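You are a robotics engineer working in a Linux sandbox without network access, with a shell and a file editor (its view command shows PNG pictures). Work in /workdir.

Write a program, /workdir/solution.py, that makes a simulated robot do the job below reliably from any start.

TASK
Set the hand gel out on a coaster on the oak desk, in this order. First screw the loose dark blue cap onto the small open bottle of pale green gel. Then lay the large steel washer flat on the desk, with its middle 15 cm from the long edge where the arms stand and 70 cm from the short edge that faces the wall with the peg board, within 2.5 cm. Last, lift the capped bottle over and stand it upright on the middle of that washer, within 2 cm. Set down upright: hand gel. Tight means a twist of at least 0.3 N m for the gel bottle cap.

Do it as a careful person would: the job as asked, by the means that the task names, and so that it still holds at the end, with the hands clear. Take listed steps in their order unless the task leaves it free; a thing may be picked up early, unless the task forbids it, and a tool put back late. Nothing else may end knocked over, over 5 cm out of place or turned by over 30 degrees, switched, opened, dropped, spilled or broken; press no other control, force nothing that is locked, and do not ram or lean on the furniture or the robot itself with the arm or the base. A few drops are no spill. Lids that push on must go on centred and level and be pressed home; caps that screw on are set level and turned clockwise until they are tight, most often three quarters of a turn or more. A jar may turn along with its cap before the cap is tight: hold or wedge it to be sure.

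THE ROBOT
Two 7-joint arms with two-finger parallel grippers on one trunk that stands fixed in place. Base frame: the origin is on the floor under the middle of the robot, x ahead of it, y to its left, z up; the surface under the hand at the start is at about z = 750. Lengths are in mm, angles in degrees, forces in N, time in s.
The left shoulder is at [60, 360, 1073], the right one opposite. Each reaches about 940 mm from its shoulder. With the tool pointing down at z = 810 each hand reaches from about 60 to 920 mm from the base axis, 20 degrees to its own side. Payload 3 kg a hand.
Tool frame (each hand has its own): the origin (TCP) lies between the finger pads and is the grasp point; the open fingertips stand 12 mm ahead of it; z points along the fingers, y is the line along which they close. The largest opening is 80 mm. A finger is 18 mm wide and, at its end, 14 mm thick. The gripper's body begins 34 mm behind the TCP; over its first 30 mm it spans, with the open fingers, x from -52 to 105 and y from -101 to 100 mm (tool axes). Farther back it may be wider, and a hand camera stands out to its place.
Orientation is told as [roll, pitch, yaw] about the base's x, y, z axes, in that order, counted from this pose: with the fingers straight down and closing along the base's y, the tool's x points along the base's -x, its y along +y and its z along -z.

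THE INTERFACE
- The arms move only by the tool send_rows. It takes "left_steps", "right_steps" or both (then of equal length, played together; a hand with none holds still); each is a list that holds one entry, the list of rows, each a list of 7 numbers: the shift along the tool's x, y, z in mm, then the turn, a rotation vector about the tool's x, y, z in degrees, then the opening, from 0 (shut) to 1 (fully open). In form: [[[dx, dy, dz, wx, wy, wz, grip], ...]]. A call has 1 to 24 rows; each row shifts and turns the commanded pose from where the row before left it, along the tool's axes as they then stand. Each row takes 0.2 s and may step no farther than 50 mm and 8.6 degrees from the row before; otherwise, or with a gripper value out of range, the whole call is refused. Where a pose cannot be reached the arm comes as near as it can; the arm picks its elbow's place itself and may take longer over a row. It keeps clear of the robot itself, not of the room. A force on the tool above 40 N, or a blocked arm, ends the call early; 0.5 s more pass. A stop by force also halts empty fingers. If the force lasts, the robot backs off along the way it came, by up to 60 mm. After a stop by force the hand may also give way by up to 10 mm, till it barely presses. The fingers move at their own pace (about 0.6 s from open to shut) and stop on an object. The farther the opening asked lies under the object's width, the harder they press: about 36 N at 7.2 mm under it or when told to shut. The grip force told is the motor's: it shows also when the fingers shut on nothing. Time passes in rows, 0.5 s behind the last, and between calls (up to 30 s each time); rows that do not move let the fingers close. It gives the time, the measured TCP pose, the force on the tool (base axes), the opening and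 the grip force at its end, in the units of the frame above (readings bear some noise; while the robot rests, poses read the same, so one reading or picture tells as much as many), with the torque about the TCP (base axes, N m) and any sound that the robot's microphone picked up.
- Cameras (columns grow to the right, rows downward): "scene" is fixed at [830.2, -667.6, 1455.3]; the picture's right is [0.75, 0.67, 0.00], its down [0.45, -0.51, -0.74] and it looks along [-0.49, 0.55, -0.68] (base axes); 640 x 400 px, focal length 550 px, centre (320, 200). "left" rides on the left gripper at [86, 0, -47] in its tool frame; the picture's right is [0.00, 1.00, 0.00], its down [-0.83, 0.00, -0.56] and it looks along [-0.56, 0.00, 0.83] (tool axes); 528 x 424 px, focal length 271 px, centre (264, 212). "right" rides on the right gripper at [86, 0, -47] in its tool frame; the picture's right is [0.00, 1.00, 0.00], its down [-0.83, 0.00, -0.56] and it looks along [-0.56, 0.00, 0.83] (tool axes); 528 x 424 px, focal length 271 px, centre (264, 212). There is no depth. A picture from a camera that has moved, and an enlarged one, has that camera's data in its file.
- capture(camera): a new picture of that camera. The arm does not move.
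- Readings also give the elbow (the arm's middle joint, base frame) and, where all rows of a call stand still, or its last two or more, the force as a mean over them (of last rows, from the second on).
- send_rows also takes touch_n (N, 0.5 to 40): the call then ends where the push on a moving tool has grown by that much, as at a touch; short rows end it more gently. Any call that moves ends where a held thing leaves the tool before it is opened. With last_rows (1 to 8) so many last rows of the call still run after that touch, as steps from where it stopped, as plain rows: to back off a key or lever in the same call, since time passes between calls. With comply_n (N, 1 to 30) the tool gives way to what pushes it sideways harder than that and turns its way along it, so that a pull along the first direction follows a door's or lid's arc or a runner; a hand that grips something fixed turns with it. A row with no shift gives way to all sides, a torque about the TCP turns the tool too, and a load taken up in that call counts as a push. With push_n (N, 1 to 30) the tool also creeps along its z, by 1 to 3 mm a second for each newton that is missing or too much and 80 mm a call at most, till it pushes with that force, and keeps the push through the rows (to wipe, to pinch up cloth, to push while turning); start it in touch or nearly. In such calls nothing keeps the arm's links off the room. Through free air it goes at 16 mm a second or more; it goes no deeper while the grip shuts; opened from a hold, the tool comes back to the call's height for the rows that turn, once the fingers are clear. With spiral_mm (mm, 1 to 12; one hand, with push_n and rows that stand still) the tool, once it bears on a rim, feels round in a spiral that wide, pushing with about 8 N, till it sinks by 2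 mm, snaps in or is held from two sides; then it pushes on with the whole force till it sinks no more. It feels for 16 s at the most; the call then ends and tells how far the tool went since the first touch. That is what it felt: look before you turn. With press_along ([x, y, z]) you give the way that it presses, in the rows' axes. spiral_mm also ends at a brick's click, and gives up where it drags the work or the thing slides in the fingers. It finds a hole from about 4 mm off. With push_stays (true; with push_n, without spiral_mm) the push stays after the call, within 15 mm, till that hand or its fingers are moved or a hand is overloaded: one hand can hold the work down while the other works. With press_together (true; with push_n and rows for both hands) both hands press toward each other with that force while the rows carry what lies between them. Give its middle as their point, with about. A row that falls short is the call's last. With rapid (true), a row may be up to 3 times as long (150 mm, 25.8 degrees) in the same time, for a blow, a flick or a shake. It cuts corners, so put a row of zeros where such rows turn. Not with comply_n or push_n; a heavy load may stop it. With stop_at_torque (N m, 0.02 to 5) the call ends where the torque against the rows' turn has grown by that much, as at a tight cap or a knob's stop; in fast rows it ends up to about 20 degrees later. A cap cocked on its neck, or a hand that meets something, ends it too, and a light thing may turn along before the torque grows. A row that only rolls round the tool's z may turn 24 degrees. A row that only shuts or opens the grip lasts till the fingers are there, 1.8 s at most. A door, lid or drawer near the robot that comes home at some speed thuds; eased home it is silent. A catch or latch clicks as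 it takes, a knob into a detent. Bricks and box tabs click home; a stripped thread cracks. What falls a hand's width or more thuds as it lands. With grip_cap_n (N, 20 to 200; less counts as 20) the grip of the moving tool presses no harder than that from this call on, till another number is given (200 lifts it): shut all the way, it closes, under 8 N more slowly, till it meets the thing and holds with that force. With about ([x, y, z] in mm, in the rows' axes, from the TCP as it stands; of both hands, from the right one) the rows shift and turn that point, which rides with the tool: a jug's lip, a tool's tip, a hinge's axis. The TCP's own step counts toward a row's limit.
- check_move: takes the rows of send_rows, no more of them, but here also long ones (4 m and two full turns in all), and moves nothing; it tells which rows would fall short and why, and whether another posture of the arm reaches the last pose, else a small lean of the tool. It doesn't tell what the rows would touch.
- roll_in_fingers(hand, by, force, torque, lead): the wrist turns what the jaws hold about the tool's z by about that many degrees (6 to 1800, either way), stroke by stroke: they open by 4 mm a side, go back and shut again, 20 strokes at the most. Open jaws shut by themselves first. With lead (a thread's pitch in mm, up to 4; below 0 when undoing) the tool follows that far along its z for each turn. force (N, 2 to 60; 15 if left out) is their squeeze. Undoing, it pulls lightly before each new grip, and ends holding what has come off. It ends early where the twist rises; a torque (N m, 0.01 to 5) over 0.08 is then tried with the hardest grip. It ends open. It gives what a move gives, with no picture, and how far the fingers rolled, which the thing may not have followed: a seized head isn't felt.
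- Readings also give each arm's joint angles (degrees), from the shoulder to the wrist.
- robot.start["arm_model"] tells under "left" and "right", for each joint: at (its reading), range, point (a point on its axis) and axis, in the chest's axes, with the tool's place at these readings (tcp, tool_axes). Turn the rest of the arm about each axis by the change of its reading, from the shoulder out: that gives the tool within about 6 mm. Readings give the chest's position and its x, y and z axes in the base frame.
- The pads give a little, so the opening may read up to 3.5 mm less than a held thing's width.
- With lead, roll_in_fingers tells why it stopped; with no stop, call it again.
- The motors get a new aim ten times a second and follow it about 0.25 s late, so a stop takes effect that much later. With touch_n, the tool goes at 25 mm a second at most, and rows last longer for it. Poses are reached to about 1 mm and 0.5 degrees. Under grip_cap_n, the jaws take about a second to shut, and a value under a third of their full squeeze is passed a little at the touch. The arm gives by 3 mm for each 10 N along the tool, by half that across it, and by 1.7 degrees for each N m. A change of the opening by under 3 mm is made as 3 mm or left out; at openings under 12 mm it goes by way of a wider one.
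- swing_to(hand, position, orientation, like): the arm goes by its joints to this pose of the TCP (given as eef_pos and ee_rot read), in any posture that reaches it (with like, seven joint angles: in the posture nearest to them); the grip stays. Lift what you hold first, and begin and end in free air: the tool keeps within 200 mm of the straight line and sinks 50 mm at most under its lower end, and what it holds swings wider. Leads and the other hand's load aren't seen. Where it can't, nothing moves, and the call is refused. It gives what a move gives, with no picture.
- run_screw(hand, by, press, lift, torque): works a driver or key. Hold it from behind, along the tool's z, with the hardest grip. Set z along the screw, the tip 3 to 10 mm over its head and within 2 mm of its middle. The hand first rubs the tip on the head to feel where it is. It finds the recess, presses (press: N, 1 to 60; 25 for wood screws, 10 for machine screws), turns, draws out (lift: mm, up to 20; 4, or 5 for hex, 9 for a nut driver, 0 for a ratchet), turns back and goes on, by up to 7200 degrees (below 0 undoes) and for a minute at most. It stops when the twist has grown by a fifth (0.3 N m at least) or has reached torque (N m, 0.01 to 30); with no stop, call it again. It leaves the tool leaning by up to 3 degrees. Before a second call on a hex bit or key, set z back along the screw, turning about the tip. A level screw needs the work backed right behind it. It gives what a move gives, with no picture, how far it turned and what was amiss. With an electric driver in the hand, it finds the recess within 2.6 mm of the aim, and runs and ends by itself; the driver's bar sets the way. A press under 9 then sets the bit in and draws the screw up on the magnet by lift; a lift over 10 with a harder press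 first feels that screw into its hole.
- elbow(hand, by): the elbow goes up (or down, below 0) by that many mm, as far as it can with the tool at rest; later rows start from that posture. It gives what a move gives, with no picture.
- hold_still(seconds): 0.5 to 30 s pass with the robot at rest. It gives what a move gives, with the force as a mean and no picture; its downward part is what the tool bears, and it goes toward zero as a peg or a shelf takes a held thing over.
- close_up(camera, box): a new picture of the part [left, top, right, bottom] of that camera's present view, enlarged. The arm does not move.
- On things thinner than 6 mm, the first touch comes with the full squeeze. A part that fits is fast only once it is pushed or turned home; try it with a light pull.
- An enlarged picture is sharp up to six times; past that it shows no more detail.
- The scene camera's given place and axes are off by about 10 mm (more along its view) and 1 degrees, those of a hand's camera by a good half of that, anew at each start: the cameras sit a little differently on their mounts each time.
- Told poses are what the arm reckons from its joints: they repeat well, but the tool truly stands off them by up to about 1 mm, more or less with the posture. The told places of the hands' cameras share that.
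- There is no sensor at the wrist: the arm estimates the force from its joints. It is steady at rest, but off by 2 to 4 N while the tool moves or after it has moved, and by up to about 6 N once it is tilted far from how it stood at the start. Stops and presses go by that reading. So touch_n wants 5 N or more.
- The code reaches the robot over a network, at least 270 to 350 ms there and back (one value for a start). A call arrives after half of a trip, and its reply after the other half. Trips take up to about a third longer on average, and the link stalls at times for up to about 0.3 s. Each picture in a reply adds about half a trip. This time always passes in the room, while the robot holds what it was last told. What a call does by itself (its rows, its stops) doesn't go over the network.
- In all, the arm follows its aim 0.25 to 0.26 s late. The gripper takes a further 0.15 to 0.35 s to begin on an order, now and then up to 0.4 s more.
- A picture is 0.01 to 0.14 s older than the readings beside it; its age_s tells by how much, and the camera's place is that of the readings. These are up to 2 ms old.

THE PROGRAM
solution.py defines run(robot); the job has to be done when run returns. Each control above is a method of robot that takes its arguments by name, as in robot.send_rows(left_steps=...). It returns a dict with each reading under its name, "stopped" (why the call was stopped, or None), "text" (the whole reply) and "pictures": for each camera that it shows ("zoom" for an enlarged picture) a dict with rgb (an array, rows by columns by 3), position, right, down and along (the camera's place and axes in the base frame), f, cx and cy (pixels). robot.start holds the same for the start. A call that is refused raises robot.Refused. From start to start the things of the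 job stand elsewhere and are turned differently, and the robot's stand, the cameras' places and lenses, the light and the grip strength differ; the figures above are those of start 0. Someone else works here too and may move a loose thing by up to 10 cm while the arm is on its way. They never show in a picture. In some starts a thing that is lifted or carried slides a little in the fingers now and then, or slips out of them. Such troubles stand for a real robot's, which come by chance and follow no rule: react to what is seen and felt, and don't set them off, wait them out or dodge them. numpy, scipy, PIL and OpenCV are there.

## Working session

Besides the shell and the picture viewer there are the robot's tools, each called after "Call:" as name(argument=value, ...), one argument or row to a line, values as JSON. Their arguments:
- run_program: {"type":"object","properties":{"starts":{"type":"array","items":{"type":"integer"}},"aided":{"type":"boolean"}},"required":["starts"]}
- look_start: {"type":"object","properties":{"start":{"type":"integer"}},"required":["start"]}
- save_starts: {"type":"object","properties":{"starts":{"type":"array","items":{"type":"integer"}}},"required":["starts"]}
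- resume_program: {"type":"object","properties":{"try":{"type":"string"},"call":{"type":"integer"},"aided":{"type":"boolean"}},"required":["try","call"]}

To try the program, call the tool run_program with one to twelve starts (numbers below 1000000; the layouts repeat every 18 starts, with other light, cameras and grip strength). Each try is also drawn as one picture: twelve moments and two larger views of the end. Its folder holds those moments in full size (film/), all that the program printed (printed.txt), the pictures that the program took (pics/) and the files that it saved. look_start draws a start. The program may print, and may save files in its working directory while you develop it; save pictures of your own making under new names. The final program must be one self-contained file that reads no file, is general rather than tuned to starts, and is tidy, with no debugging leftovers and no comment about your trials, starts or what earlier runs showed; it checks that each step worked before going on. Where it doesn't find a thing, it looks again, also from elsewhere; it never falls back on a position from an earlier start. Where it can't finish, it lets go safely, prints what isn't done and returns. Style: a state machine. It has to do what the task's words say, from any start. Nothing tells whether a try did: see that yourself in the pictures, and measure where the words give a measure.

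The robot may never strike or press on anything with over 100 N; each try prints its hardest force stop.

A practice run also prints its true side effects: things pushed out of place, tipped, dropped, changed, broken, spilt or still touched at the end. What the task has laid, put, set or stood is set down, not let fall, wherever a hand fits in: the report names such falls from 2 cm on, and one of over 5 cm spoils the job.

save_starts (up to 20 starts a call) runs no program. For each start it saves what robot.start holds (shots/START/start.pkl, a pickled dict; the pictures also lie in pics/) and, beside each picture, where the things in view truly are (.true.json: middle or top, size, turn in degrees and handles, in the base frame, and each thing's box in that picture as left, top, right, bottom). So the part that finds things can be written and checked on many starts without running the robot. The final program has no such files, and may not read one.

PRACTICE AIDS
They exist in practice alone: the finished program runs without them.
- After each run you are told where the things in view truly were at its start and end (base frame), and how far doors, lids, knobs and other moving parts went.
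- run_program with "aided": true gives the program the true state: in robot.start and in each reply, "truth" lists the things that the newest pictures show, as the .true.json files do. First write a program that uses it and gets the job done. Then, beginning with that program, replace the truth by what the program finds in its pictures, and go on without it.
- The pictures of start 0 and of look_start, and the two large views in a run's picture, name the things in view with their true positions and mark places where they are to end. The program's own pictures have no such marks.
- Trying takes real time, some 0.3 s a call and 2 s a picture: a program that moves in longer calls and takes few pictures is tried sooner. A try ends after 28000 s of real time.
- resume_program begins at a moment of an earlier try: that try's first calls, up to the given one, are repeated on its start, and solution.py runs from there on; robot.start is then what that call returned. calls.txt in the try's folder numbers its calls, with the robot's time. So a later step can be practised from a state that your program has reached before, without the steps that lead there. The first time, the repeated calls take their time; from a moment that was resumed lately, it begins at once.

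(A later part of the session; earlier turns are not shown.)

```bash
cd /workdir && cat build.sh && wc -l src/*.py && cat src/a_head.py && cat src/d_job.py
```

```text
#!/bin/bash
# ./build.sh -> final; ./build.sh dev [fault] -> with dev wrapper (log in dev.txt) and src/f_<fault>.py
cd /workdir; cat src/a_head.py src/b_vision.py src/c_hand.py src/d_job.py > solution.py
[ "$1" = dev ] && cat src/z_dev.py src/f_${2:-none}.py >> solution.py
python3 -c "import ast;ast.parse(open('solution.py').read())" && wc -l solution.py
   58 src/a_head.py
  330 src/b_vision.py
  256 src/c_hand.py
  739 src/d_job.py
   14 src/f_drop.py
   20 src/f_move.py
    1 src/f_none.py
   38 src/z_dev.py
 1456 total
"""Screw the cap onto the hand gel, lay the washer out as a coaster and stand the bottle on it.

Lengths are in mm and angles in degrees, in the robot's base frame unless said otherwise.
"""
import math
from collections import Counter
from enum import Enum, auto
from typing import NamedTuple

import cv2
import numpy as np
from scipy.ndimage import gaussian_filter, map_coordinates
from scipy.optimize import least_squares, minimize
from scipy.spatial import cKDTree
from scipy.spatial.transform import Rotation

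# The desk and the things on it. The wall with the peg board is on the robot's left.
DESK_Z = 750.0
CAP_RADIUS, CAP_HEIGHT = 11.5, 26.0
BOTTLE_LONG, BOTTLE_SHORT, BOTTLE_HEIGHT = 38.0, 25.0, 89.0
GEL_HEIGHT, SHOULDER_HEIGHT = 55.0, 64.0
CAP_STARTED, CAP_SEATED = 80.0, 77.0    # from the bottle's foot to the cap's lower rim
THREAD_PITCH = 3.0
WASHER_RADIUS, HOLE_RADIUS, WASHER_HEIGHT = 33.5, 15.5, 4.0

# The job.
FROM_NEAR_EDGE, FROM_PEG_BOARD_EDGE = 150.0, 700.0
WASHER_TOLERANCE, BOTTLE_TOLERANCE = 12.0, 18.0     # inside the task's 25 and 20 mm
TWIST_LEAST, TWIST_ENOUGH, TWIST_AIM = 0.35, 0.45, 0.52     # N m, above the task's 0.3
# The washer's hole is wider than the bottle is thick, so the bottle stands firm only this far
# to one side of it, across its short axis.
FOOT_OFFSET = 11.0

UP = np.array([0.0, 0.0, 1.0])


class Setback(Exception):
    """A step did not work out; the hands let go and the job takes stock anew."""


def norm(v):
    return float(np.linalg.norm(v))


def heading(yaw):
    return np.array([math.cos(math.radians(yaw)), math.sin(math.radians(yaw))])


def bearing(v):
    return math.degrees(math.atan2(v[1], v[0]))


def wrap(angle, period=360.0):
    return (angle + period / 2) % period - period / 2


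def at(xy, z):
    return np.array([xy[0], xy[1], z], float)


# ---------------------------------------------------------------- the job

WORK_SPOT = np.array([600.0, -165.0])       # both arms can work on a bottle that stands about here
RELAY_SPOT = np.array([560.0, 40.0])        # both arms can pick up and set down about here
SURVEY_POSES = {"right": [(450, -330, -15), (500, -50, -10), (660, -180, 0)], "left": [(660, 150, 0), (500, 250, -10)]}
SURVEY_Z = DESK_Z + 360
CAP_GRIP = 18.0                 # the TCP holds the cap this far above its lower rim
BODY_GRIP, SIDE_GRIP = 60.0, 56.0
FINGERTIP = 11.0
CARRY_STEP = 12.0
CAPPED_BOTTLE = ("bottle", "cap")
MOST_SETBACKS, MOST_VISITS = 20, 24


class State(Enum):
    SURVEY = auto()
    TAKE_STOCK = auto()
    PLACE_OPEN_BOTTLE = auto()
    FETCH_CAP = auto()
    START_CAP = auto()
    RUN_CAP_DOWN = auto()
    ALIGN_BOTTLE = auto()
    TIGHTEN_CAP = auto()
    LAY_WASHER = auto()
    STAND_BOTTLE = auto()
    CHECK_RESULT = auto()
    LIFT_CAP_OFF = auto()
    SET_UPRIGHT = auto()
    CLEAR_BOTTLE_AWAY = auto()
    DONE = auto()


class Cap(NamedTuple):
    """The cap as last seen; above is the view of it from straight above."""

    centre: np.ndarray
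    axis: np.ndarray
    above: View

    @property
    def xy(self):
        return self.centre[:2]

    @property
    def lying(self):
        return abs(self.axis[2]) < 0.6

    @property
    def on_bottle(self):
        return self.centre[2] > DESK_Z + 60

    @property
    def upright(self):
        return not self.lying and (self.on_bottle or not shows_mouth(self.above, self.centre, self.axis))


def keep_off(*circles):
    """A test for points that lie in any of the (centre, radius) circles."""
    return lambda points: np.any([np.linalg.norm(points - c, axis=1) < r for c, r in circles], axis=0)


class Job:
    def __init__(self, robot):
        self.robot = robot
        readings = dict(robot.start)
        self.left, self.right = Hand(robot, readings, "left"), Hand(robot, readings, "right")
        self.places = {}            # where each thing was last seen or put
        self.cap = None
        self.bottle_yaw = 0.0
        self.near_edge = self.goal = self.clutter = None
        self.started = self.run_down = self.tight = self.washer_laid = False

    # ------------------------------------------------------------ finding things

    def use(self, hand):
        (self.left if hand is self.right else self.right).rest()
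        return hand

    def hands_for(self, xy):
        """The hands, the one nearer to a place first; while one is being tried, the other rests."""
        return map(self.use, sorted((self.right, self.left), key=lambda hand: norm(xy - hand.shoulder)))

    def survey_views(self, hand, yaw=0.0):
        self.use(hand)
        for x, y, lean in SURVEY_POSES[hand.side]:
            pose = Pose(at((x, y), SURVEY_Z), yaw, lean)
            if hand.reaches([pose]):
                hand.travel(pose)
                yield hand.look()

    def search(self, name, spot, examine):
        """Examine the thing where it was last; failing that, look over the desk for it from several sides."""
        def guesses():
            if name in self.places:
                yield self.places[name]
            for turn in (0.0, 60.0, -60.0):
                for hand in (self.right, self.left):
                    for view in self.survey_views(hand, turn):
                        yield from (xy for xy, _ in spot(view)[:2])

        for guess in guesses():
            try:
                found = examine(guess)
            except Setback:
                found = None
            if found is not None:
                return found
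        raise Setback(f"the {name} is not to be found")

    @staticmethod
    def centre_over(hand, spot, xy):
        """Bring the camera straight over the thing that is nearest to a place; gives its place or None."""
        for _ in range(4):
            hand.go_above(xy)
            view = hand.look()
            found = [place for place, _ in spot(view)]
            if not found:
                return None
            xy = min(found, key=lambda place: norm(place - xy))
            if norm(xy - view.position[:2]) < 12:
                return xy
        return None

    def find_open_bottle(self):
        def examine(guess):
            hand = self.use(self.right)
            xy = self.centre_over(hand, spot_bottles, guess)
            if xy is None:
                return None
            xy, yaw, quality = trace_bottle(hand.look_closely(at(xy, DESK_Z + SHOULDER_HEIGHT), 38), xy)
            return (xy, yaw) if quality > 0.45 else None

        self.places["bottle"], self.bottle_yaw = self.search("bottle", spot_bottles, examine)
        return self.places["bottle"]

    def find_cap(self, hand=None):
        """Measure the cap from above and at a slant, wherever and however it lies."""
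        def examine(guess):
            eye = self.use(hand) if hand else next(self.hands_for(guess - (0, 100)))
            xy = self.centre_over(eye, spot_caps, guess)
            if xy is None:
                return None
            above = eye.look_closely(at(xy, DESK_Z + 55), 42)
            outline = cap_outline(above, at(xy, DESK_Z + 55))
            if outline is None:
                return None
            thickness = (outline + np.roll(outline, len(outline) // 2)).min()
            z = np.clip(above.position[2] - above.f * 2 * CAP_RADIUS / thickness - 8, DESK_Z + 12, DESK_Z + 100)
            middle = above.point(2 * outline @ CIRCLE / len(CIRCLE), z)
            for yaw in eye.yaws(eye.yaw, 70):
                pose = eye.viewpoint(middle, yaw, 215 if z < DESK_Z + 50 else 170, 55)
                if eye.reaches([pose]):
                    eye.travel(pose)
                    slant = eye.look_closely(middle, 42)
                    seen = cap_outline(slant, middle)
                    if seen is not None:
                        centre, axis, misfit = fit_cap([(above, outline), (slant, seen)], middle)
                        cap = Cap(centre, axis, above)
                        if misfit < (1.0 if cap.lying else 0.7):
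                            return cap
                    if not cap_shows(slant, middle):
                        return None
            return None

        self.cap = self.search("cap", spot_caps, examine)
        self.places["cap"] = self.cap.xy
        if self.started:
            self.places["bottle"] = self.cap.xy
        return self.cap

    def find_capped_bottle(self, hand=None):
        """Measure the capped bottle, which must stand upright; gives the TCP height at which to hold its cap."""
        cap = self.find_cap(hand)
        if not cap.on_bottle or cap.lying:
            raise Setback("the capped bottle does not stand")
        foot = DESK_Z + (WASHER_HEIGHT if norm(cap.xy - self.places.get("washer", (0, 0))) < WASHER_RADIUS else 0)
        _, self.bottle_yaw, quality = trace_bottle(cap.above, cap.xy, foot)
        if quality < 0.35:
            raise Setback("the bottle does not show under its cap")
        return foot + CAP_SEATED + CAP_GRIP

    def find_washer(self):
        def examine(xy):
            for _ in range(3):
                hand = next(self.hands_for(xy))
                ways = ([hand.viewpoint(at(xy, DESK_Z), yaw, 240, 62)] for yaw in hand.yaws(0, 45))
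                hand.travel(hand.first_in_reach(ways)[0])
                found, quality = trace_washer(plan_round(hand.look(), xy, 150, DESK_Z + WASHER_HEIGHT, 1.0))
                if quality < 0.4:
                    return None
                if norm(found - xy) < 40:
                    return found
                xy = found
            return None

        self.places["washer"] = self.search("washer", spot_washers, examine)
        return self.places["washer"]

    def calibrate_camera(self, hand):
        """Find how the hand's camera sits on its mount from looks at the standing cap from all round."""
        def examine(guess):
            xy = self.centre_over(self.use(hand), spot_caps, guess)
            if xy is None:
                return None
            middle, sightings = at(xy, DESK_Z + CAP_HEIGHT / 2), []
            looks = [(205, 60, 0), (290, 72, 0), (240, 47, 0), (235, 90, -20)]
            for i, yaw in enumerate(sorted(hand.yaws(20, 40), reverse=hand is self.left)):
                pose = hand.viewpoint(middle, yaw, *looks[i % len(looks)])
                if hand.reaches([pose]):
                    hand.travel(pose)
                    view = hand.look_closely(middle, 48)
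                    sightings.append((view, cap_outline(view, middle)))
            sightings = [(view, outline) for view, outline in sightings if outline is not None]
            while len(sightings) >= 4:
                mount, xy, misfits = calibrate(sightings, xy)
                if misfits.max() < 0.7:
                    return mount, xy
                del sightings[misfits.argmax()]
            return None

        hand.mount, self.places["cap"] = self.search("cap", spot_caps, examine)

    def measure_desk(self, views):
        """Find the near edge and the edge toward the peg board, and from them the washer's place."""
        points = [p for view in views for p in edge_points(view, 180)]
        toward, distance, support = straight_edge(points, np.arange(165, 195, 0.1))
        if support < 8:
            raise Setback("the desk's near edge is not to be found")
        hand, outward = self.use(self.left), bearing(toward) - 90
        end_points, seen_in = [], 0
        for along in (860, 790, 940, 700, 1020):
            over = at(toward * (distance - 75) + heading(outward) * along, DESK_Z)
            poses = (hand.viewpoint(over, yaw, 350, 90, -20) for yaw in (0, 35))
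            pose = next((pose for pose in poses if hand.reaches([pose])), None)
            if pose:
                hand.travel(pose)
                view = hand.look()
                points += edge_points(view, 180)
                found = edge_points(view, outward)
                end_points += found
                seen_in += straight_edge(found, [outward])[2] >= 5
            if seen_in == 2:
                break
        toward, distance, _ = straight_edge(points, np.arange(165, 195, 0.1))
        sideways, length, support = straight_edge(end_points, [bearing(toward) - 90])
        if support < max(7, len(end_points) / 2):
            raise Setback("the desk's edge toward the peg board is not to be found")
        self.near_edge = toward, distance
        self.goal = toward * (distance - FROM_NEAR_EDGE) + sideways * (length - FROM_PEG_BOARD_EDGE)

    # ------------------------------------------------------------ free places and ways

    def inside_edge(self, points):
        toward, distance = self.near_edge
        return distance - points @ toward

    def free_spot(self, near, blocked, room=45.0):
        """The nearest place on the desk that is not blocked and has that much room from other things."""
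        grid = near + np.mgrid[-300:301:10, -300:301:10].reshape(2, -1).T
        free = ~blocked(grid) & (self.inside_edge(grid) > 90) & (self.clutter.query(grid)[0] > room)
        if not free.any():
            raise Setback("there is no free place on the desk")
        return min(grid[free], key=lambda xy: norm(xy - near))

    def way_round(self, start, end, blocked):
        """The corners of a short way over the desk that is not blocked, but for right at its start."""
        def trouble(via):
            path = np.vstack([np.linspace(start, via, 30), np.linspace(via, end, 30)])
            bad = blocked(path) | (self.inside_edge(path) < 30) | (self.clutter.query(path)[0] < 38)
            return norm(via - start) + norm(end - via) + 20 * bad @ np.r_[
                np.full(30, norm(via - start) / 30), np.full(30, norm(end - via) / 30)]

        middle = (start + end) / 2
        vias = [middle] + [c + r * heading(a) for c in (start, middle, end) for r in (60, 120, 200)
                           for a in range(0, 360, 30)]
        return [min(vias, key=trouble), end]

    def work_spot(self, cap_room):
        """Where the bottle should stand to be worked on: where it is, if that will do."""
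        others = [(self.places[name], room) for name, room in (("cap", cap_room), ("washer", 110))
                  if name in self.places]
        best, here = self.free_spot(WORK_SPOT, keep_off(*others)), self.places["bottle"]
        will_do = all(norm(here - xy) > room - 10 for xy, room in others)
        return here if will_do and norm(here - WORK_SPOT) < norm(best - WORK_SPOT) + 25 else best

    def washer_circle(self):
        return self.places.get("washer", np.zeros(2)), WASHER_RADIUS + 30
< truncated lines 363-518 >
...95, 155))[0])
        before = hand.position[2] - hand.overhang()
        for i in range(3):
            if i:
                hand.release()
                xy, yaw = hand.position[:2], hand.yaw + stroke
                hand.screw(-stroke, step=22)
                hand.move(Pose(at(xy, DESK_Z + CAP_SEATED + travel + CAP_GRIP), yaw), within=0.5)
                hand.grasp(2 * CAP_RADIUS, HARD_GRIP)
            advance = min(travel, THREAD_PITCH * stroke / 360)
            travel -= advance
            hand.nudge(press)
            hand.screw(stroke, advance)
            hand.nudge(-press)
        after = hand.position[2] - hand.overhang()
        hand.release()
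        print('rim', before, after)
        self.run_down = after < max(before - THREAD_PITCH / 2, DESK_Z + CAP_SEATED + 2)
        return State.ALIGN_BOTTLE if self.run_down else State.RUN_CAP_DOWN

    def align_bottle(self):
        """Stand the capped bottle at the work spot with its flat faces toward the left hand's fingers."""
        hand = self.right
        z = self.find_capped_bottle(hand)
        here, turn = self.places["bottle"], (self.bottle_yaw - 90) % 180
        spot = self.work_spot(cap_room=0)
        if spot is not here:
            self.move_capped_bottle(z, spot, 90.0)
        elif abs(wrap(turn, 180)) > 7:
            self.take_cap(hand, hand.first_in_reach([Pose(at(here, z), yaw), Pose(at(here, z), yaw - turn)]
                                                    for yaw in hand.yaws(hand.yaw, 45))[0])
            hand.screw(turn, step=8)
            hand.release()
        else:
            return State.TIGHTEN_CAP
        return State.ALIGN_BOTTLE

    def tighten_cap(self):
        """The left hand holds the bottle from the side and reads the twist; the right one, leaning away, turns."""
        turner, holder, xy = self.right, self.left, self.places["bottle"]
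        turn = Pose(at(xy, DESK_Z + CAP_SEATED + CAP_GRIP - 1), 105, 45)
        hold = Pose(at(xy + (0, 3), DESK_Z + SIDE_GRIP), 90, -82)
        turner.opening, holder.opening = 52.0, FULL_OPENING
        turner.travel(Pose(at(xy - (0, 70), CLEAR_Z + 15), 90))
        turner.move(Pose(at(xy - (0, 70), CLEAR_Z + 15), 90, 45))
        holder.move(Pose(at(xy + (0, 280), CLEAR_Z + 100), 0), Pose(at(xy + (0, 140), CLEAR_Z + 15), 90, -82))
        holder.move(hold.backed(85), step=25)
        if not cap_shows(holder.look(), self.cap.centre):
            raise Setback("the bottle is no longer where it was")
        holder.reach_in(hold)
        holder.grasp(BOTTLE_SHORT, HARD_GRIP)
        turner.move(turn.backed(45), step=25)
        turner.reach_in(turn)
        twist = 0.0
        for stroke in range(6):
            if stroke:
                turner.move(turn, turn=5, within=0.5)
            turner.grasp(2 * CAP_RADIUS, HARD_GRIP)
            turner.pause()
            slack, twists = holder.read("moment")[2], [0.0]
            while len(twists) <= 10 and twist < TWIST_AIM:
                turner.screw(4, step=1.5)
                turner.pause(3)
                twists.append(slack - holder.read("moment")[2])
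                twist = max(twist, (twists[-1] + twists[-2]) / 2)
            turner.release(26)
            if twist >= TWIST_ENOUGH:
                break
        turner.move(turner.pose.backed(60), step=20)
        holder.release(45)
        holder.rest()
        if twist < TWIST_LEAST:
            raise Setback(f"the cap took a twist of only {twist:.2f} N m")
        print(f"The cap is tight: it took a twist of {twist:.2f} N m.")
        self.tight = True
        return State.LAY_WASHER

    def lay_washer(self):
        start, bottle = self.find_washer(), self.places["bottle"]
        self.washer_laid = norm(start - self.goal) < WASHER_TOLERANCE
        if self.washer_laid:
            return State.STAND_BOTTLE
        if norm(bottle - start) < 94 or norm(bottle - self.goal) < 150:
            return State.CLEAR_BOTTLE_AWAY
        hand, yaw, way = self.plan_washer_carry(start, bottle)
        z = DESK_Z + FINGERTIP
        hand.opening = FULL_OPENING
        hand.travel(Pose(at(start, z + 95), yaw))
        xy, quality = trace_washer(plan_round(hand.look(), start, 70, DESK_Z + WASHER_HEIGHT, 0.7))
        if quality < 0.4 or norm(xy - start) > 8:
            return State.LAY_WASHER
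        hand.reach_in(Pose(at(xy, z + 10), yaw))
        hand.touch_down(z, 6)
        if hand.position[2] > z + 2.5:
            raise Setback("a finger came down on the washer")
        hand.move(hand.pose.raised_to(hand.position[2] + 0.8))
        hand.grasp(2 * WASHER_RADIUS, HARD_GRIP)
        self.carry(hand, ["washer"], [Pose(at(p, hand.position[2] + CARRY_HEIGHT), yaw) for p in (xy, *way)])
        self.set_down(hand, z)
        return State.LAY_WASHER

    def plan_washer_carry(self, start, bottle):
        """(hand, yaw, way) that take the washer to its place, or else to where the other arm reaches it."""
        def crowding(yaw):
            return sum(under_hand(xy, yaw, self.clutter.data, 15).sum() for xy in (start, end)) // 5

        z = DESK_Z + FINGERTIP
        for end in (self.goal, self.free_spot(RELAY_SPOT, keep_off((bottle, 160)), room=70)):
            for hand in self.hands_for(end):
                for yaw in sorted(hand.yaws(bearing(bottle - start), 30), key=crowding):
                    if under_hand(start, yaw, bottle, 35):
                        continue
                    way = self.way_round(start, end, lambda path: under_hand(path, yaw, bottle, 35))
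                    if hand.reaches([Pose(at(start, z + 125), yaw)] + [Pose(at(xy, z), yaw) for xy in [start] + way]):
                        return hand, yaw, way
        raise Setback("neither arm can carry the washer")

    def stand_bottle(self):
        """Bring the bottle up beside the washer, see that both are as they should be, and lift it over."""
        z, washer = self.find_capped_bottle(), self.places["washer"]
        side = bearing(self.places["bottle"] - washer)
        across = heading(side)
        for hand, grip, poses in self.plan_bottle_carry(self.hands_for(washer), z, washer + 75 * across, side + 90):
            if hand.reaches([grip, *poses, Pose(at(washer, z), poses[-1].yaw)]):
                break
        else:
            self.move_capped_bottle(z, self.free_spot(RELAY_SPOT, keep_off((washer, 110))))
            return State.STAND_BOTTLE
        self.take_cap(hand, grip, LIGHT_GRIP)
        self.carry(hand, CAPPED_BOTTLE, poses)
        beside, overhang = hand.pose, hand.overhang()
        washer, quality = trace_washer(plan_round(hand.look(), self.goal, 70, DESK_Z + WASHER_HEIGHT, 0.7))
        if quality < 0.35 or norm(washer - self.goal) > WASHER_TOLERANCE + 3 or abs(overhang - CAP_GRIP) > 5:
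            self.set_down(hand, z)
            return State.LAY_WASHER
        self.places["washer"] = washer
        for offset in (FOOT_OFFSET, FOOT_OFFSET + 2, FOOT_OFFSET + 4):
            bearing_z = DESK_Z + WASHER_HEIGHT + CAP_SEATED + overhang
            over = Pose(at(washer + offset * across, bearing_z + CARRY_HEIGHT), beside.yaw)
            self.carry(hand, CAPPED_BOTTLE, [hand.pose.raised_to(over.position[2]), over])
            if abs(hand.overhang() - overhang) > 5:
                back = [pose.raised_to(over.position[2] + 15) for pose in (over, beside)]
                self.carry(hand, CAPPED_BOTTLE, back)
                self.set_down(hand, z)
                return State.LAY_WASHER
            hand.move(over, within=0.7)
            hand.touch_down(bearing_z, 8)
            hand.release()
            hand.pause()
            if cap_side_shift(hand.look_closely(hand.position, 35), hand.position, hand.axes) < 6:
                hand.move(hand.pose.raised_to(CLEAR_Z + 10), step=8)
                return State.CHECK_RESULT
            hand.grasp(2 * CAP_RADIUS, LIGHT_GRIP)
            overhang = hand.overhang()
        raise Setback("the bottle leans on the washer")

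    def check_result(self):
        let_go_at = self.places["bottle"]
        self.find_capped_bottle()
        washer, quality = trace_washer(plan_round(self.cap.above, self.cap.xy, 60, DESK_Z + WASHER_HEIGHT, 0.5))
        if quality < 0.25:
            raise Setback("the washer does not show under the bottle")
        self.places["washer"] = washer
        off_goal, off_washer = norm(washer - self.goal), norm(self.cap.xy - washer)
        if off_goal > WASHER_TOLERANCE + 6:
            return State.LAY_WASHER
        if off_washer > BOTTLE_TOLERANCE or norm(self.cap.xy - let_go_at) > 8:
            return State.STAND_BOTTLE
        print(f"The washer lies {off_goal:.0f} mm from its place; the bottle stands on it, {off_washer:.0f} mm from its middle.")
        return State.DONE

    def clear_bottle_away(self):
        """Take the bottle out of the way of the hand that has to move the washer."""
        z = self.find_capped_bottle()
        spot = self.free_spot(RELAY_SPOT - (0, 80), keep_off((self.places["washer"], 160), (self.goal, 180)))
        self.move_capped_bottle(z, spot)
        return State.LAY_WASHER

    def lift_cap_off(self):
        """Put a cap that has come to rest on the neck's rim back on the desk."""
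        hand, cap = self.use(self.right), self.cap
        spot = self.free_spot(cap.xy - (100, 100), keep_off((cap.xy, 160), self.washer_circle()))
        grip, over = hand.first_in_reach([Pose(cap.centre + 5 * UP, yaw), Pose(at(spot, CLEAR_Z), yaw)]
                                         for yaw in hand.yaws(hand.yaw, 45))
        self.take_cap(hand, grip)
        hand.travel(over.raised_to(DESK_Z + CAP_GRIP + 15), step=20)
        self.places["cap"] = spot
        self.set_down(hand, DESK_Z + CAP_GRIP)
        return State.TAKE_STOCK

    def body_side(self, cap):
        """On which side along its axis a lying cap has the bottle: 1, -1, or 0 for neither."""
        hand = next(self.hands_for(cap.xy))
        hand.go_above(cap.xy)
        view = hand.look()
        tints = [np.nan_to_num(view.sample(view.blue + 2 * view.green, disc(cap.centre + side * 55 * cap.axis, 9)))
                 for side in (1, -1)]
        lead = np.median(tints[0]) - np.median(tints[1])
        return int(np.sign(lead)) if abs(lead) > 0.08 else 0

    def mouth_side(self, hand, cap):
        """On which side along its axis a lying cap is open: 1 or -1."""
        pose = hand.first_in_reach([hand.viewpoint(cap.centre, yaw, 240, 47)]
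                                   for yaw in hand.yaws(bearing(cap.axis), 180))[0]
        hand.travel(pose)
        view = hand.look_closely(cap.centre, 35)
        facing = np.sign(cap.axis @ (view.position - cap.centre))
        return facing if shows_mouth(view, cap.centre, cap.axis) else -facing

    def set_upright(self):
        """Take a fallen cap, with its bottle if it is on it, and tip it a quarter turn toward standing."""
        cap, with_bottle = self.cap, self.started
        hand = next(self.hands_for(cap.xy)) if with_bottle else self.use(self.right)
        others = [(self.places[name], room) for name, room in (("washer", 130), ("bottle", 0 if with_bottle else 190))
                  if name in self.places]
        spot = self.free_spot(np.array([540.0, 0.0 if hand is self.left else -300.0]), keep_off(*others), room=90)
        if cap.lying:
            side = self.body_side(cap) if with_bottle else self.mouth_side(hand, cap)
            yaws = hand.yaws(bearing(side * cap.axis), 360)
        else:
            yaws = hand.yaws(hand.yaw, 45)
        grip = at(cap.xy, max(cap.centre[2] + 3, DESK_Z + 15))
        reach = CAP_SEATED + CAP_HEIGHT / 2
        if with_bottle:
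            swing = [(12 - a, DESK_Z + 12 + reach * heading(a)[1] + 19 * heading(a)[0]) for a in range(0, 91, 15)]
            bearing_z = DESK_Z + reach
        else:
            swing, bearing_z = [(12, CLEAR_Z), (-58, CLEAR_Z), (-58, DESK_Z + 35)], DESK_Z + 20
        away = [yaw for yaw in (0, -45, 45, -90, 90)
                if with_bottle or heading(yaw) @ (self.places["bottle"] - spot) < 60]
        for yaw, last_yaw in ((a, b) for a in yaws for b in away):
            way = [Pose(grip, yaw, 12), Pose(at(grip, swing[0][1]), yaw, 12)]
            way += [Pose(at(spot, z), last_yaw, lean) for lean, z in swing]
            if hand.reaches(way + [way[-1].raised_to(bearing_z - 8)]):
                self.take_cap(hand, way[0])
                hand.move(*way[1:], step=CARRY_STEP, turn=5)
                break
        else:
            # The wrist cannot take it the right way round: first turn it where it is easier to get at.
            bearing_z = grip[2]
            way = hand.first_in_reach([Pose(grip, yaw), Pose(at(grip, swing[0][1]), yaw),
                                       Pose(at(spot, swing[0][1]), yaw + turn), Pose(at(spot, grip[2] + 12), yaw + turn)]
                                      for yaw in hand.yaws(bearing(cap.axis), 180) for turn in (90, -90))
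            self.take_cap(hand, way[0])
            hand.move(*way[1:], step=CARRY_STEP, turn=5)
        self.places["cap"] = spot
        hand.touch_down(bearing_z, 10)
        hand.release()
        hand.move(hand.pose.backed(45), step=15)
        return State.TAKE_STOCK

    # ------------------------------------------------------------ running

    def let_go(self):
        """Set down whatever a hand still holds, and draw both hands clear."""
        for hand in (self.right, self.left):
            try:
                if hand.held_width and abs(hand.lean) < 30:
                    hand.feel_toward(hand.pose.raised_to(DESK_Z + FINGERTIP), 2.0, 5)
            except Setback:
                pass
            try:
                if hand.position[2] < CLEAR_Z or hand.held_width:
                    hand.release(30)
                    hand.move(hand.pose.backed(45), step=10)
            except Setback:
                pass
        for hand in (self.right, self.left):
            try:
                hand.rest()
            except Setback:
                pass

    def run(self):
        state, visits, setbacks = State.SURVEY, Counter(), 0
        while state is not State.DONE and setbacks < MOST_SETBACKS and visits[state] < MOST_VISITS:
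            visits[state] += 1
            try:
                state = getattr(self, state.name.lower())()
            except (Setback, self.robot.Refused) as setback:
                print(f"Setback in {state.name}: {setback}.")
                setbacks += 1
                self.let_go()
                state = State.TAKE_STOCK
        self.let_go()
        if state is State.DONE:
            print("The job is done.")
            return
        steps = ((self.tight, "screwing the cap tight"), (self.washer_laid, "laying the washer in its place"),
                 (False, "standing the bottle on the washer"))
        print("Not done: " + "; ".join(step for done, step in steps if not done) + ".")


def run(robot):
    Job(robot).run()
```

```bash
cd /workdir && cat src/c_hand.py
```

```text
# ---------------------------------------------------------------- hands

TOOL_DOWN = np.diag([-1.0, 1.0, -1.0])
FULL_OPENING = 80.0
LIGHT_GRIP, HARD_GRIP = 20, 200
CLEAR_Z = DESK_Z + 135          # a TCP this high passes over the capped bottle
CARRY_HEIGHT = 7.0              # low, so that a thing that slips lands unharmed
OVERHEAD_Z = DESK_Z + 250       # a camera's height for a look straight down
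SHOULDERS = {"left": (60.0, 360.0), "right": (60.0, -360.0)}
YAW_RANGES = {"left": (-235.0, 80.0), "right": (-100.0, 215.0)}
RESTS = {"left": (400.0, 560.0, 1100.0), "right": (420.0, -520.0, 1100.0)}


class Pose(NamedTuple):
    """A TCP pose. The hand's camera looks toward yaw; a lean above 0 swings the fingers that way too."""

    position: np.ndarray
    yaw: float
    lean: float = 0.0

    @property
    def axes(self):
        return Rotation.from_euler("yz", [-self.lean, self.yaw], degrees=True).as_matrix() @ TOOL_DOWN

    def backed(self, distance):
        return self._replace(position=self.position - distance * self.axes[:, 2])

    def raised_to(self, z):
        return self._replace(position=at(self.position, z))


def under_hand(tcp, yaw, points, margin):
    """Which points lie under an upright gripper or its camera, or within a margin of them."""
    d = np.asarray(points) - tcp
    ahead, aside = d @ heading(yaw), np.abs(d @ heading(yaw + 90))
    body = (ahead > -35 - margin) & (ahead < 52 + margin) & (aside < 101 + margin)
    return body | ((ahead > -105 - margin) & (ahead < 0) & (aside < 40 + margin))


class Hand:
    """One arm with its gripper and camera."""

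    def __init__(self, robot, readings, side):
        self.robot, self.readings, self.side = robot, readings, side
        self.shoulder = np.array(SHOULDERS[side])
        self.yaw, self.lean = 0.0, 0.0
        self.opening = min(self.width, FULL_OPENING)
        self.held_width = None
        self.mount = np.zeros(6)
        self._follow()
        picture = robot.start["pictures"][side]
        self.camera_position = self.axes.T @ (np.array(picture["position"]) - self.position)
        self.camera_axes = self.axes.T @ picture_axes(picture)
        self.lens = picture["f"], (picture["cx"], picture["cy"])
        self.picture_size = np.array(picture["rgb"].shape[1::-1])

    def read(self, name):
        return self.readings[f"{self.side}_{name}"]

    @property
    def position(self):
        return np.array(self.read("eef_pos"), float)

    @property
    def axes(self):
        return Rotation.from_euler("xyz", self.read("ee_rot"), degrees=True).as_matrix() @ TOOL_DOWN

    @property
    def pose(self):
        return Pose(self.position, self.yaw, self.lean)

    @property
    def width(self):
        return self.read("grip_width")

    def _follow(self):
        """Keep yaw counting on past a half turn, as the wrist does."""
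        _, across, ahead = self.axes.T
        self.yaw += wrap(bearing(across) - 90 - self.yaw)
        self.lean = math.degrees(math.atan2(ahead[:2] @ heading(self.yaw), -ahead[2]))

    def _rows(self, poses, step, turn):
        rows, last, axes = [], self.pose, self.axes
        for pose in poses:
            shift = pose.position - last.position
            swing = np.array([pose.yaw - last.yaw, pose.lean - last.lean])
            n = max(1, math.ceil(norm(shift) / step), math.ceil(norm(swing) / turn))
            for i in range(1, n + 1):
                after = Pose(None, *(np.array([last.yaw, last.lean]) + swing * i / n)).axes
                rows.append([*(axes.T @ shift / n), *Rotation.from_matrix(axes.T @ after).as_rotvec(degrees=True)])
                axes = after
            last = pose
        return rows

    def _steps(self, rows):
        return {f"{self.side}_steps": [[[*map(float, row), self.opening / FULL_OPENING] for row in rows]]}

    def send(self, rows, **options):
        """Play rows of shifts and turns. Tells whether a touch that was asked for ended them."""
        while rows:
            turned = np.cumsum([norm(row[3:]) for row in rows[:24]])
            n = int((turned < 170).sum())
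            reply = self.robot.send_rows(**self._steps(rows[:n]), **options)
            self.readings.update(reply)
            self._follow()
            stop = reply["stopped"] or ""
            if self.held_width and ("left the tool" in stop or abs(self.width - self.held_width) > 4):
                self.held_width = None
                raise Setback(f"what the {self.side} hand held has slipped")
            if stop and "touch_n" not in options:
                raise Setback(f"the {self.side} arm was stopped: {stop}")
            if stop:
                return True
            rows = rows[n:]
        return False

    def reaches(self, poses):
        try:
            return "every row is in reach" in self.robot.check_move(**self._steps(self._rows(poses, 400, 60)))["text"]
        except self.robot.Refused:
            return False

    def first_in_reach(self, ways):
        """The first of several lists of poses that the arm can follow from here."""
        for way in ways:
            if self.reaches(way):
                return way
        raise Setback(f"the {self.side} arm cannot reach there")

    def yaws(self, yaw, period, near=None):
        """The yaws equal to this one, but for whole periods, that the wrist allows; the nearest first."""
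        (low, high), near = YAW_RANGES[self.side], self.yaw if near is None else near
        return sorted(np.arange(low + (yaw - low) % period, high, period), key=lambda y: abs(y - near))

    def sidelong(self, grip, way, last_yaw=None):
        """Poses that take a bottle along a way, just off the desk and always along the line in which
        the fingers close: so it stays upright between them even if it slides down onto the desk."""
        poses = [grip.raised_to(grip.position[2] + CARRY_HEIGHT)]
        for xy in way:
            last = poses[-1]
            if norm(xy - last.position[:2]) > 5:
                yaw = self.yaws(bearing(xy - last.position[:2]) + 90, 180, last.yaw)[0]
                poses += [last._replace(yaw=yaw), Pose(at(xy, last.position[2]), yaw)]
        if last_yaw is not None:
            poses.append(poses[-1]._replace(yaw=self.yaws(last_yaw, 180, poses[-1].yaw)[0]))
        return poses

    def move(self, *poses, step=45.0, turn=7.5, within=3.0):
        """Go through poses in straight lines and end within a distance of the last."""
        self.send(self._rows(poses, step, turn))
        for _ in range(2):
            if norm(self.position - poses[-1].position) < within:
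                return
            self.send(self._rows(poses[-1:], min(step, 10.0), turn))
        if norm(self.position - poses[-1].position) > 3.0:
            raise Setback(f"the {self.side} arm fell short")

    def travel(self, pose, **how):
        """Go to a pose by way of a height that clears everything."""
        way = [self.pose.raised_to(CLEAR_Z)] if self.position[2] < CLEAR_Z - 3 else []
        if pose.position[2] < CLEAR_Z:
            way.append(pose.raised_to(CLEAR_Z))
        self.move(*way, pose, **how)

    def feel_toward(self, pose, step, force):
        """Go toward a pose; tells whether something was met. A touch counts once it is felt twice."""
        felt_at = None
        while self.send(self._rows([pose], step, 7.5), touch_n=force):
            if felt_at is not None and norm(self.position - felt_at) < 1.0:
                return True
            felt_at, step = self.position, min(step, 1.5)
        return False

    def reach_in(self, pose):
        """Go the last stretch to a grasp, where nothing should be met."""
        if self.feel_toward(pose, 5.0, 8):
            raise Setback(f"the {self.side} hand met something on its way in")
        self.move(pose, within=0.4)

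    def touch_down(self, z, slack):
        """Lower the hand till it or its load bears, which should be within slack of the TCP height z."""
        if not self.feel_toward(self.pose.raised_to(z - slack), 1.5, 5):
            raise Setback(f"the {self.side} hand found nothing under it")

    def nudge(self, depth):
        self.send([[0, 0, depth / 2, 0, 0, 0]] * 2 + [[0] * 6])

    def screw(self, angle, advance=0.0, step=12.0):
        """Turn clockwise about the vertical, sinking along the tool's axis by advance."""
        n = math.ceil(abs(angle) / step)
        axis = UP if abs(self.lean) < 2 else self.axes.T @ -UP
        self.send([[0, 0, advance / n, *(axis * angle / n)]] * n)

    def pause(self, rows=4):
        self.send([[0] * 6] * rows)

    def open(self, opening):
        self.held_width, self.opening = None, min(opening, FULL_OPENING)
        self.pause(1)

    def grasp(self, width, force):
        self.opening = 0.0
        self.send([[0] * 6], grip_cap_n=force)
        if not width - 3.5 < self.width < width + 2.5:
            raise Setback(f"the {self.side} hand shut to {self.width:.0f} mm, not on a thing of {width:.0f} mm")
        self.held_width = self.width

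    def release(self, gap=18.0):
        """Open in stages, so that the thing settles between the fingers and gets no kick."""
        width = self.width
        for more in (4.0, 8.0, gap):
            self.open(width + more)

    def rest(self):
        """Back away from whatever is near and go to the resting place."""
        rest = Pose(np.array(RESTS[self.side]), 0.0)
        if norm(self.position - rest.position) < 10:
            return
        if self.position[2] < CLEAR_Z and abs(self.lean) > 30:
            self.move(self.pose.backed(70), step=20)
        if self.position[2] < CLEAR_Z + 40:
            self.move(self.pose.raised_to(CLEAR_Z + 40))
        self.opening = FULL_OPENING
        self.move(rest, within=8)

    def viewpoint(self, target, yaw, distance, dip, lean=0.0):
        """The pose in which the camera sees a target from that far, looking down by dip."""
        sight = at(heading(yaw) * math.cos(math.radians(dip)), -math.sin(math.radians(dip)))
        return Pose(target - distance * sight - Pose(None, yaw, lean).axes @ self.camera_position, yaw, lean)

    def go_above(self, xy):
        """Bring the camera straight over a place."""
        ways = ([self.viewpoint(at(xy, DESK_Z), yaw, OVERHEAD_Z - DESK_Z, 90, -20)] for yaw in self.yaws(0, 45))
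        self.travel(self.first_in_reach(ways)[0])

    def look(self):
        return View(self.robot.capture(camera=self.side)["pictures"][self.side], self.mount)

    def look_closely(self, point, half):
        """An enlarged view of what lies within half mm of a point."""
        camera = Camera(self.position + self.axes @ self.camera_position, self.axes @ self.camera_axes,
                        *self.lens, self.mount)
        reach = min(half * camera.scale(point), self.picture_size[1] / 2)
        middle = np.clip(camera.pixel(point), reach, self.picture_size - reach)
        box = [int(v) for v in (*(middle - reach), *(middle + reach))]
        return View(self.robot.close_up(camera=self.side, box=box)["pictures"]["zoom"], self.mount)

    def overhang(self):
        """How far the held cap's lower rim lies ahead of the TCP; it grows when the cap slides."""
        view = self.look_closely(self.position + 12 * self.axes[:, 2], 35)
        overhang = cap_overhang(view, self.position, self.axes)
        if overhang is None:
            raise Setback("the cap does not show between the fingers")
        return overhang
```

```bash
cd /workdir && sed -n 300,470p src/d_job.py
```

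```text
        hand.grasp(2 * CAP_RADIUS, force)

    def carry(self, hand, names, poses):
        """Lift the load to the first pose and take it through the others, noting how far it got."""
        try:
            hand.move(poses[0], step=4)
            hand.move(*poses, step=CARRY_STEP, turn=6, within=1.5)
        finally:
            self.places.update((name, hand.position[:2]) for name in names)

    def plan_bottle_carry(self, hands, z, to, last_yaw=None, blocked=()):
        """(hand, grip, poses) for the first hand that can hold the bottle at height z and take it to a place."""
        start = self.places["bottle"]
        way = self.way_round(start, to, keep_off(self.washer_circle(), *blocked))
        for hand in hands:
            for yaw in hand.yaws(self.bottle_yaw, 180):
                grip = Pose(at(start, z), yaw)
                poses = hand.sidelong(grip, way, last_yaw)
                if hand.reaches([grip.raised_to(z + 60), grip, *poses]):
                    yield hand, grip, poses

    @staticmethod
    def set_down(hand, z):
        """Set the load down, which should bear with the TCP about at z, and draw the hand up."""
        hand.touch_down(z, 8)
        hand.release()
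        hand.move(hand.pose.raised_to(hand.position[2] + 20), hand.pose.raised_to(CLEAR_Z), step=20)

    def move_capped_bottle(self, z, to, last_yaw=None):
        """Carry the capped bottle elsewhere; last_yaw is for its long axis."""
        for hand, grip, poses in self.plan_bottle_carry(self.hands_for(to - (0, 100)), z, to, last_yaw):
            self.take_cap(hand, grip)
            self.carry(hand, CAPPED_BOTTLE, poses)
            return self.set_down(hand, DESK_Z + CAP_SEATED + CAP_GRIP)
        raise Setback("neither arm can carry the bottle there")

    # ------------------------------------------------------------ states

    def survey(self):
        views = {}
        for hand in (self.right, self.left):
            views[hand] = list(self.survey_views(hand))
            caps = [seen for view in views[hand] for seen in spot_caps(view)]
            if caps and "cap" not in self.places:
                self.places["cap"] = max(caps, key=lambda seen: seen[1])[0]
            if not hand.mount.any():
                self.calibrate_camera(hand)
            for view in views[hand]:
                view.remount(hand.mount)
        views = views[self.right] + views[self.left]
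        self.measure_desk(views)
        for name, spot in (("bottle", spot_bottles), ("washer", spot_washers)):
            found = [seen for view in views for seen in spot(view) if seen[0][1] < self.goal[1] + 120]
            if found:
                self.places[name] = max(found, key=lambda seen: seen[1])[0]
        covered = covered_places(views)
        covered = covered[(self.inside_edge(covered) > 15) & ~keep_off(*[(xy, 55) for xy in self.places.values()])(covered)]
        self.clutter = cKDTree(np.vstack([covered, np.zeros(2)]))
        return State.PLACE_OPEN_BOTTLE

    def take_stock(self):
        """After a setback: see how the cap stands, and go on from the step that this calls for."""
        if self.clutter is None:
            return State.SURVEY
        cap = self.find_cap()
        if not cap.on_bottle:
            if self.started and cap.lying and self.body_side(cap):
                return State.SET_UPRIGHT
            self.started = self.run_down = self.tight = False
            return State.PLACE_OPEN_BOTTLE
        if not self.started and cap.centre[2] - CAP_HEIGHT / 2 > DESK_Z + (CAP_STARTED + BOTTLE_HEIGHT) / 2:
            return State.LIFT_CAP_OFF
        self.started, self.places["bottle"] = True, cap.xy
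        if self.tight:
            return State.LAY_WASHER
        return State.ALIGN_BOTTLE if self.run_down else State.RUN_CAP_DOWN

    def place_open_bottle(self):
        """Bring the open bottle to where both arms can work on it, with room to pick the cap up."""
        start = self.find_open_bottle()
        spot = self.work_spot(cap_room=105 if self.cap is None or self.cap.upright else 155)
        if spot is start:
            return State.FETCH_CAP
        z = DESK_Z + BODY_GRIP
        for hand, grip, poses in self.plan_bottle_carry(self.hands_for(spot), z, spot, blocked=[(self.places["cap"], 48)]):
            hand.opening = 70.0
            hand.travel(grip.raised_to(z + 60))
            if bottle_shift(hand.look(), start, self.bottle_yaw) < 12:
                hand.reach_in(grip)
                hand.grasp(BOTTLE_SHORT, LIGHT_GRIP)
                self.carry(hand, ["bottle"], poses)
                self.set_down(hand, z)
            return State.PLACE_OPEN_BOTTLE
        raise Setback("neither arm can carry the open bottle")

    def fetch_cap(self):
        hand, bottle = self.right, self.places["bottle"]
        cap = self.find_cap(hand)
        if cap.on_bottle:
            return State.TAKE_STOCK
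        if norm(cap.xy - bottle) < (94 if cap.upright else 144):
            return State.PLACE_OPEN_BOTTLE
        if not cap.upright:
            return State.SET_UPRIGHT
        z = cap.centre[2] - CAP_HEIGHT / 2
        z = CAP_GRIP + (DESK_Z if z < DESK_Z + 2.5 else z)
        grip = hand.first_in_reach([Pose(at(cap.xy, z), yaw)] for yaw in hand.yaws(bearing(bottle - cap.xy), 30)
                                   if not under_hand(cap.xy, yaw, bottle, 35))[0]
        self.take_cap(hand, grip)
        return State.START_CAP

    def start_cap(self):
        """Set the held cap on the neck. Where it lands on the rim, try the likeliest place that is left."""
        hand, neck, rim = self.right, self.places["bottle"], DESK_Z + BOTTLE_HEIGHT
        home = hand.pose
        yaw = hand.first_in_reach([Pose(at(neck, CLEAR_Z), yaw), Pose(at(neck, rim), yaw - 240)]
                                  for yaw in (175, 195, 155))[0].yaw
        hand.travel(Pose(at(neck, CLEAR_Z), yaw), step=20)
        if bottle_shift(hand.look(), neck, self.bottle_yaw) < 12:
            offsets = np.dstack(np.mgrid[-4:4:0.1, -4:4:0.1])
            spread = np.hypot(offsets @ heading(yaw) / 1.2, offsets @ heading(yaw + 90) / 0.8)
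            belief = (1 + spread ** 2 / 5) ** -3.5
            overhang = hand.overhang()
            for _ in range(16):
                offset = offsets.reshape(-1, 2)[gaussian_filter(belief, 4).argmax()]
                hand.move(hand.pose.raised_to(rim + overhang + 5), step=10)
                hand.move(Pose(at(neck + offset, rim + overhang + 5), yaw), within=0.3)
                if not hand.feel_toward(hand.pose.raised_to(DESK_Z + CAP_SEATED + overhang - 4), 1.5, 5):
                    break
                overhang = hand.overhang()
                if hand.position[2] - overhang < DESK_Z + (CAP_STARTED + BOTTLE_HEIGHT) / 2:
                    self.started, self.places["cap"] = True, neck
                    return State.RUN_CAP_DOWN
                belief[np.linalg.norm(neck + offsets - hand.position[:2], axis=2) < 0.7] *= 0.1
        hand.travel(home.raised_to(home.position[2] + 15), step=20)
        self.set_down(hand, home.position[2])
        raise Setback("the cap did not go onto the neck")

    def run_cap_down(self):
        """Turn the cap down to its seat, pressing so that the desk keeps the bottle from turning along."""
        hand, stroke, press = self.right, 240.0, 2.6
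        travel = CAP_STARTED - CAP_SEATED
        if hand.held_width is None:
            z = self.find_capped_bottle(hand) + travel / 2
            self.take_cap(hand, hand.first_in_reach([Pose(at(self.cap.xy, z), yaw), Pose(at(self.cap.xy, z), yaw - stroke)]
                                                    for yaw in (175, 195, 155))[0])
        before = hand.position[2] - hand.overhang()
        for i in range(3):
            if i:
                hand.release()
                xy, yaw = hand.position[:2], hand.yaw + stroke
                hand.screw(-stroke, step=22)
                hand.move(Pose(at(xy, DESK_Z + CAP_SEATED + travel + CAP_GRIP), yaw), within=0.5)
                hand.grasp(2 * CAP_RADIUS, HARD_GRIP)
            advance = min(travel, THREAD_PITCH * stroke / 360)
            travel -= advance
            hand.nudge(press)
            hand.screw(stroke, advance)
            hand.nudge(-press)
        after = hand.position[2] - hand.overhang()
        hand.release()
        print('rim', before, after)
        self.run_down = after < max(before - THREAD_PITCH / 2, DESK_Z + CAP_SEATED + 2)
        return State.ALIGN_BOTTLE if self.run_down else State.RUN_CAP_DOWN

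    def align_bottle(self):
        """Stand the capped bottle at the work spot with its flat faces toward the left hand's fingers."""
        hand = self.right
        z = self.find_capped_bottle(hand)
        here, turn = self.places["bottle"], (self.bottle_yaw - 90) % 180
        spot = self.work_spot(cap_room=0)
```

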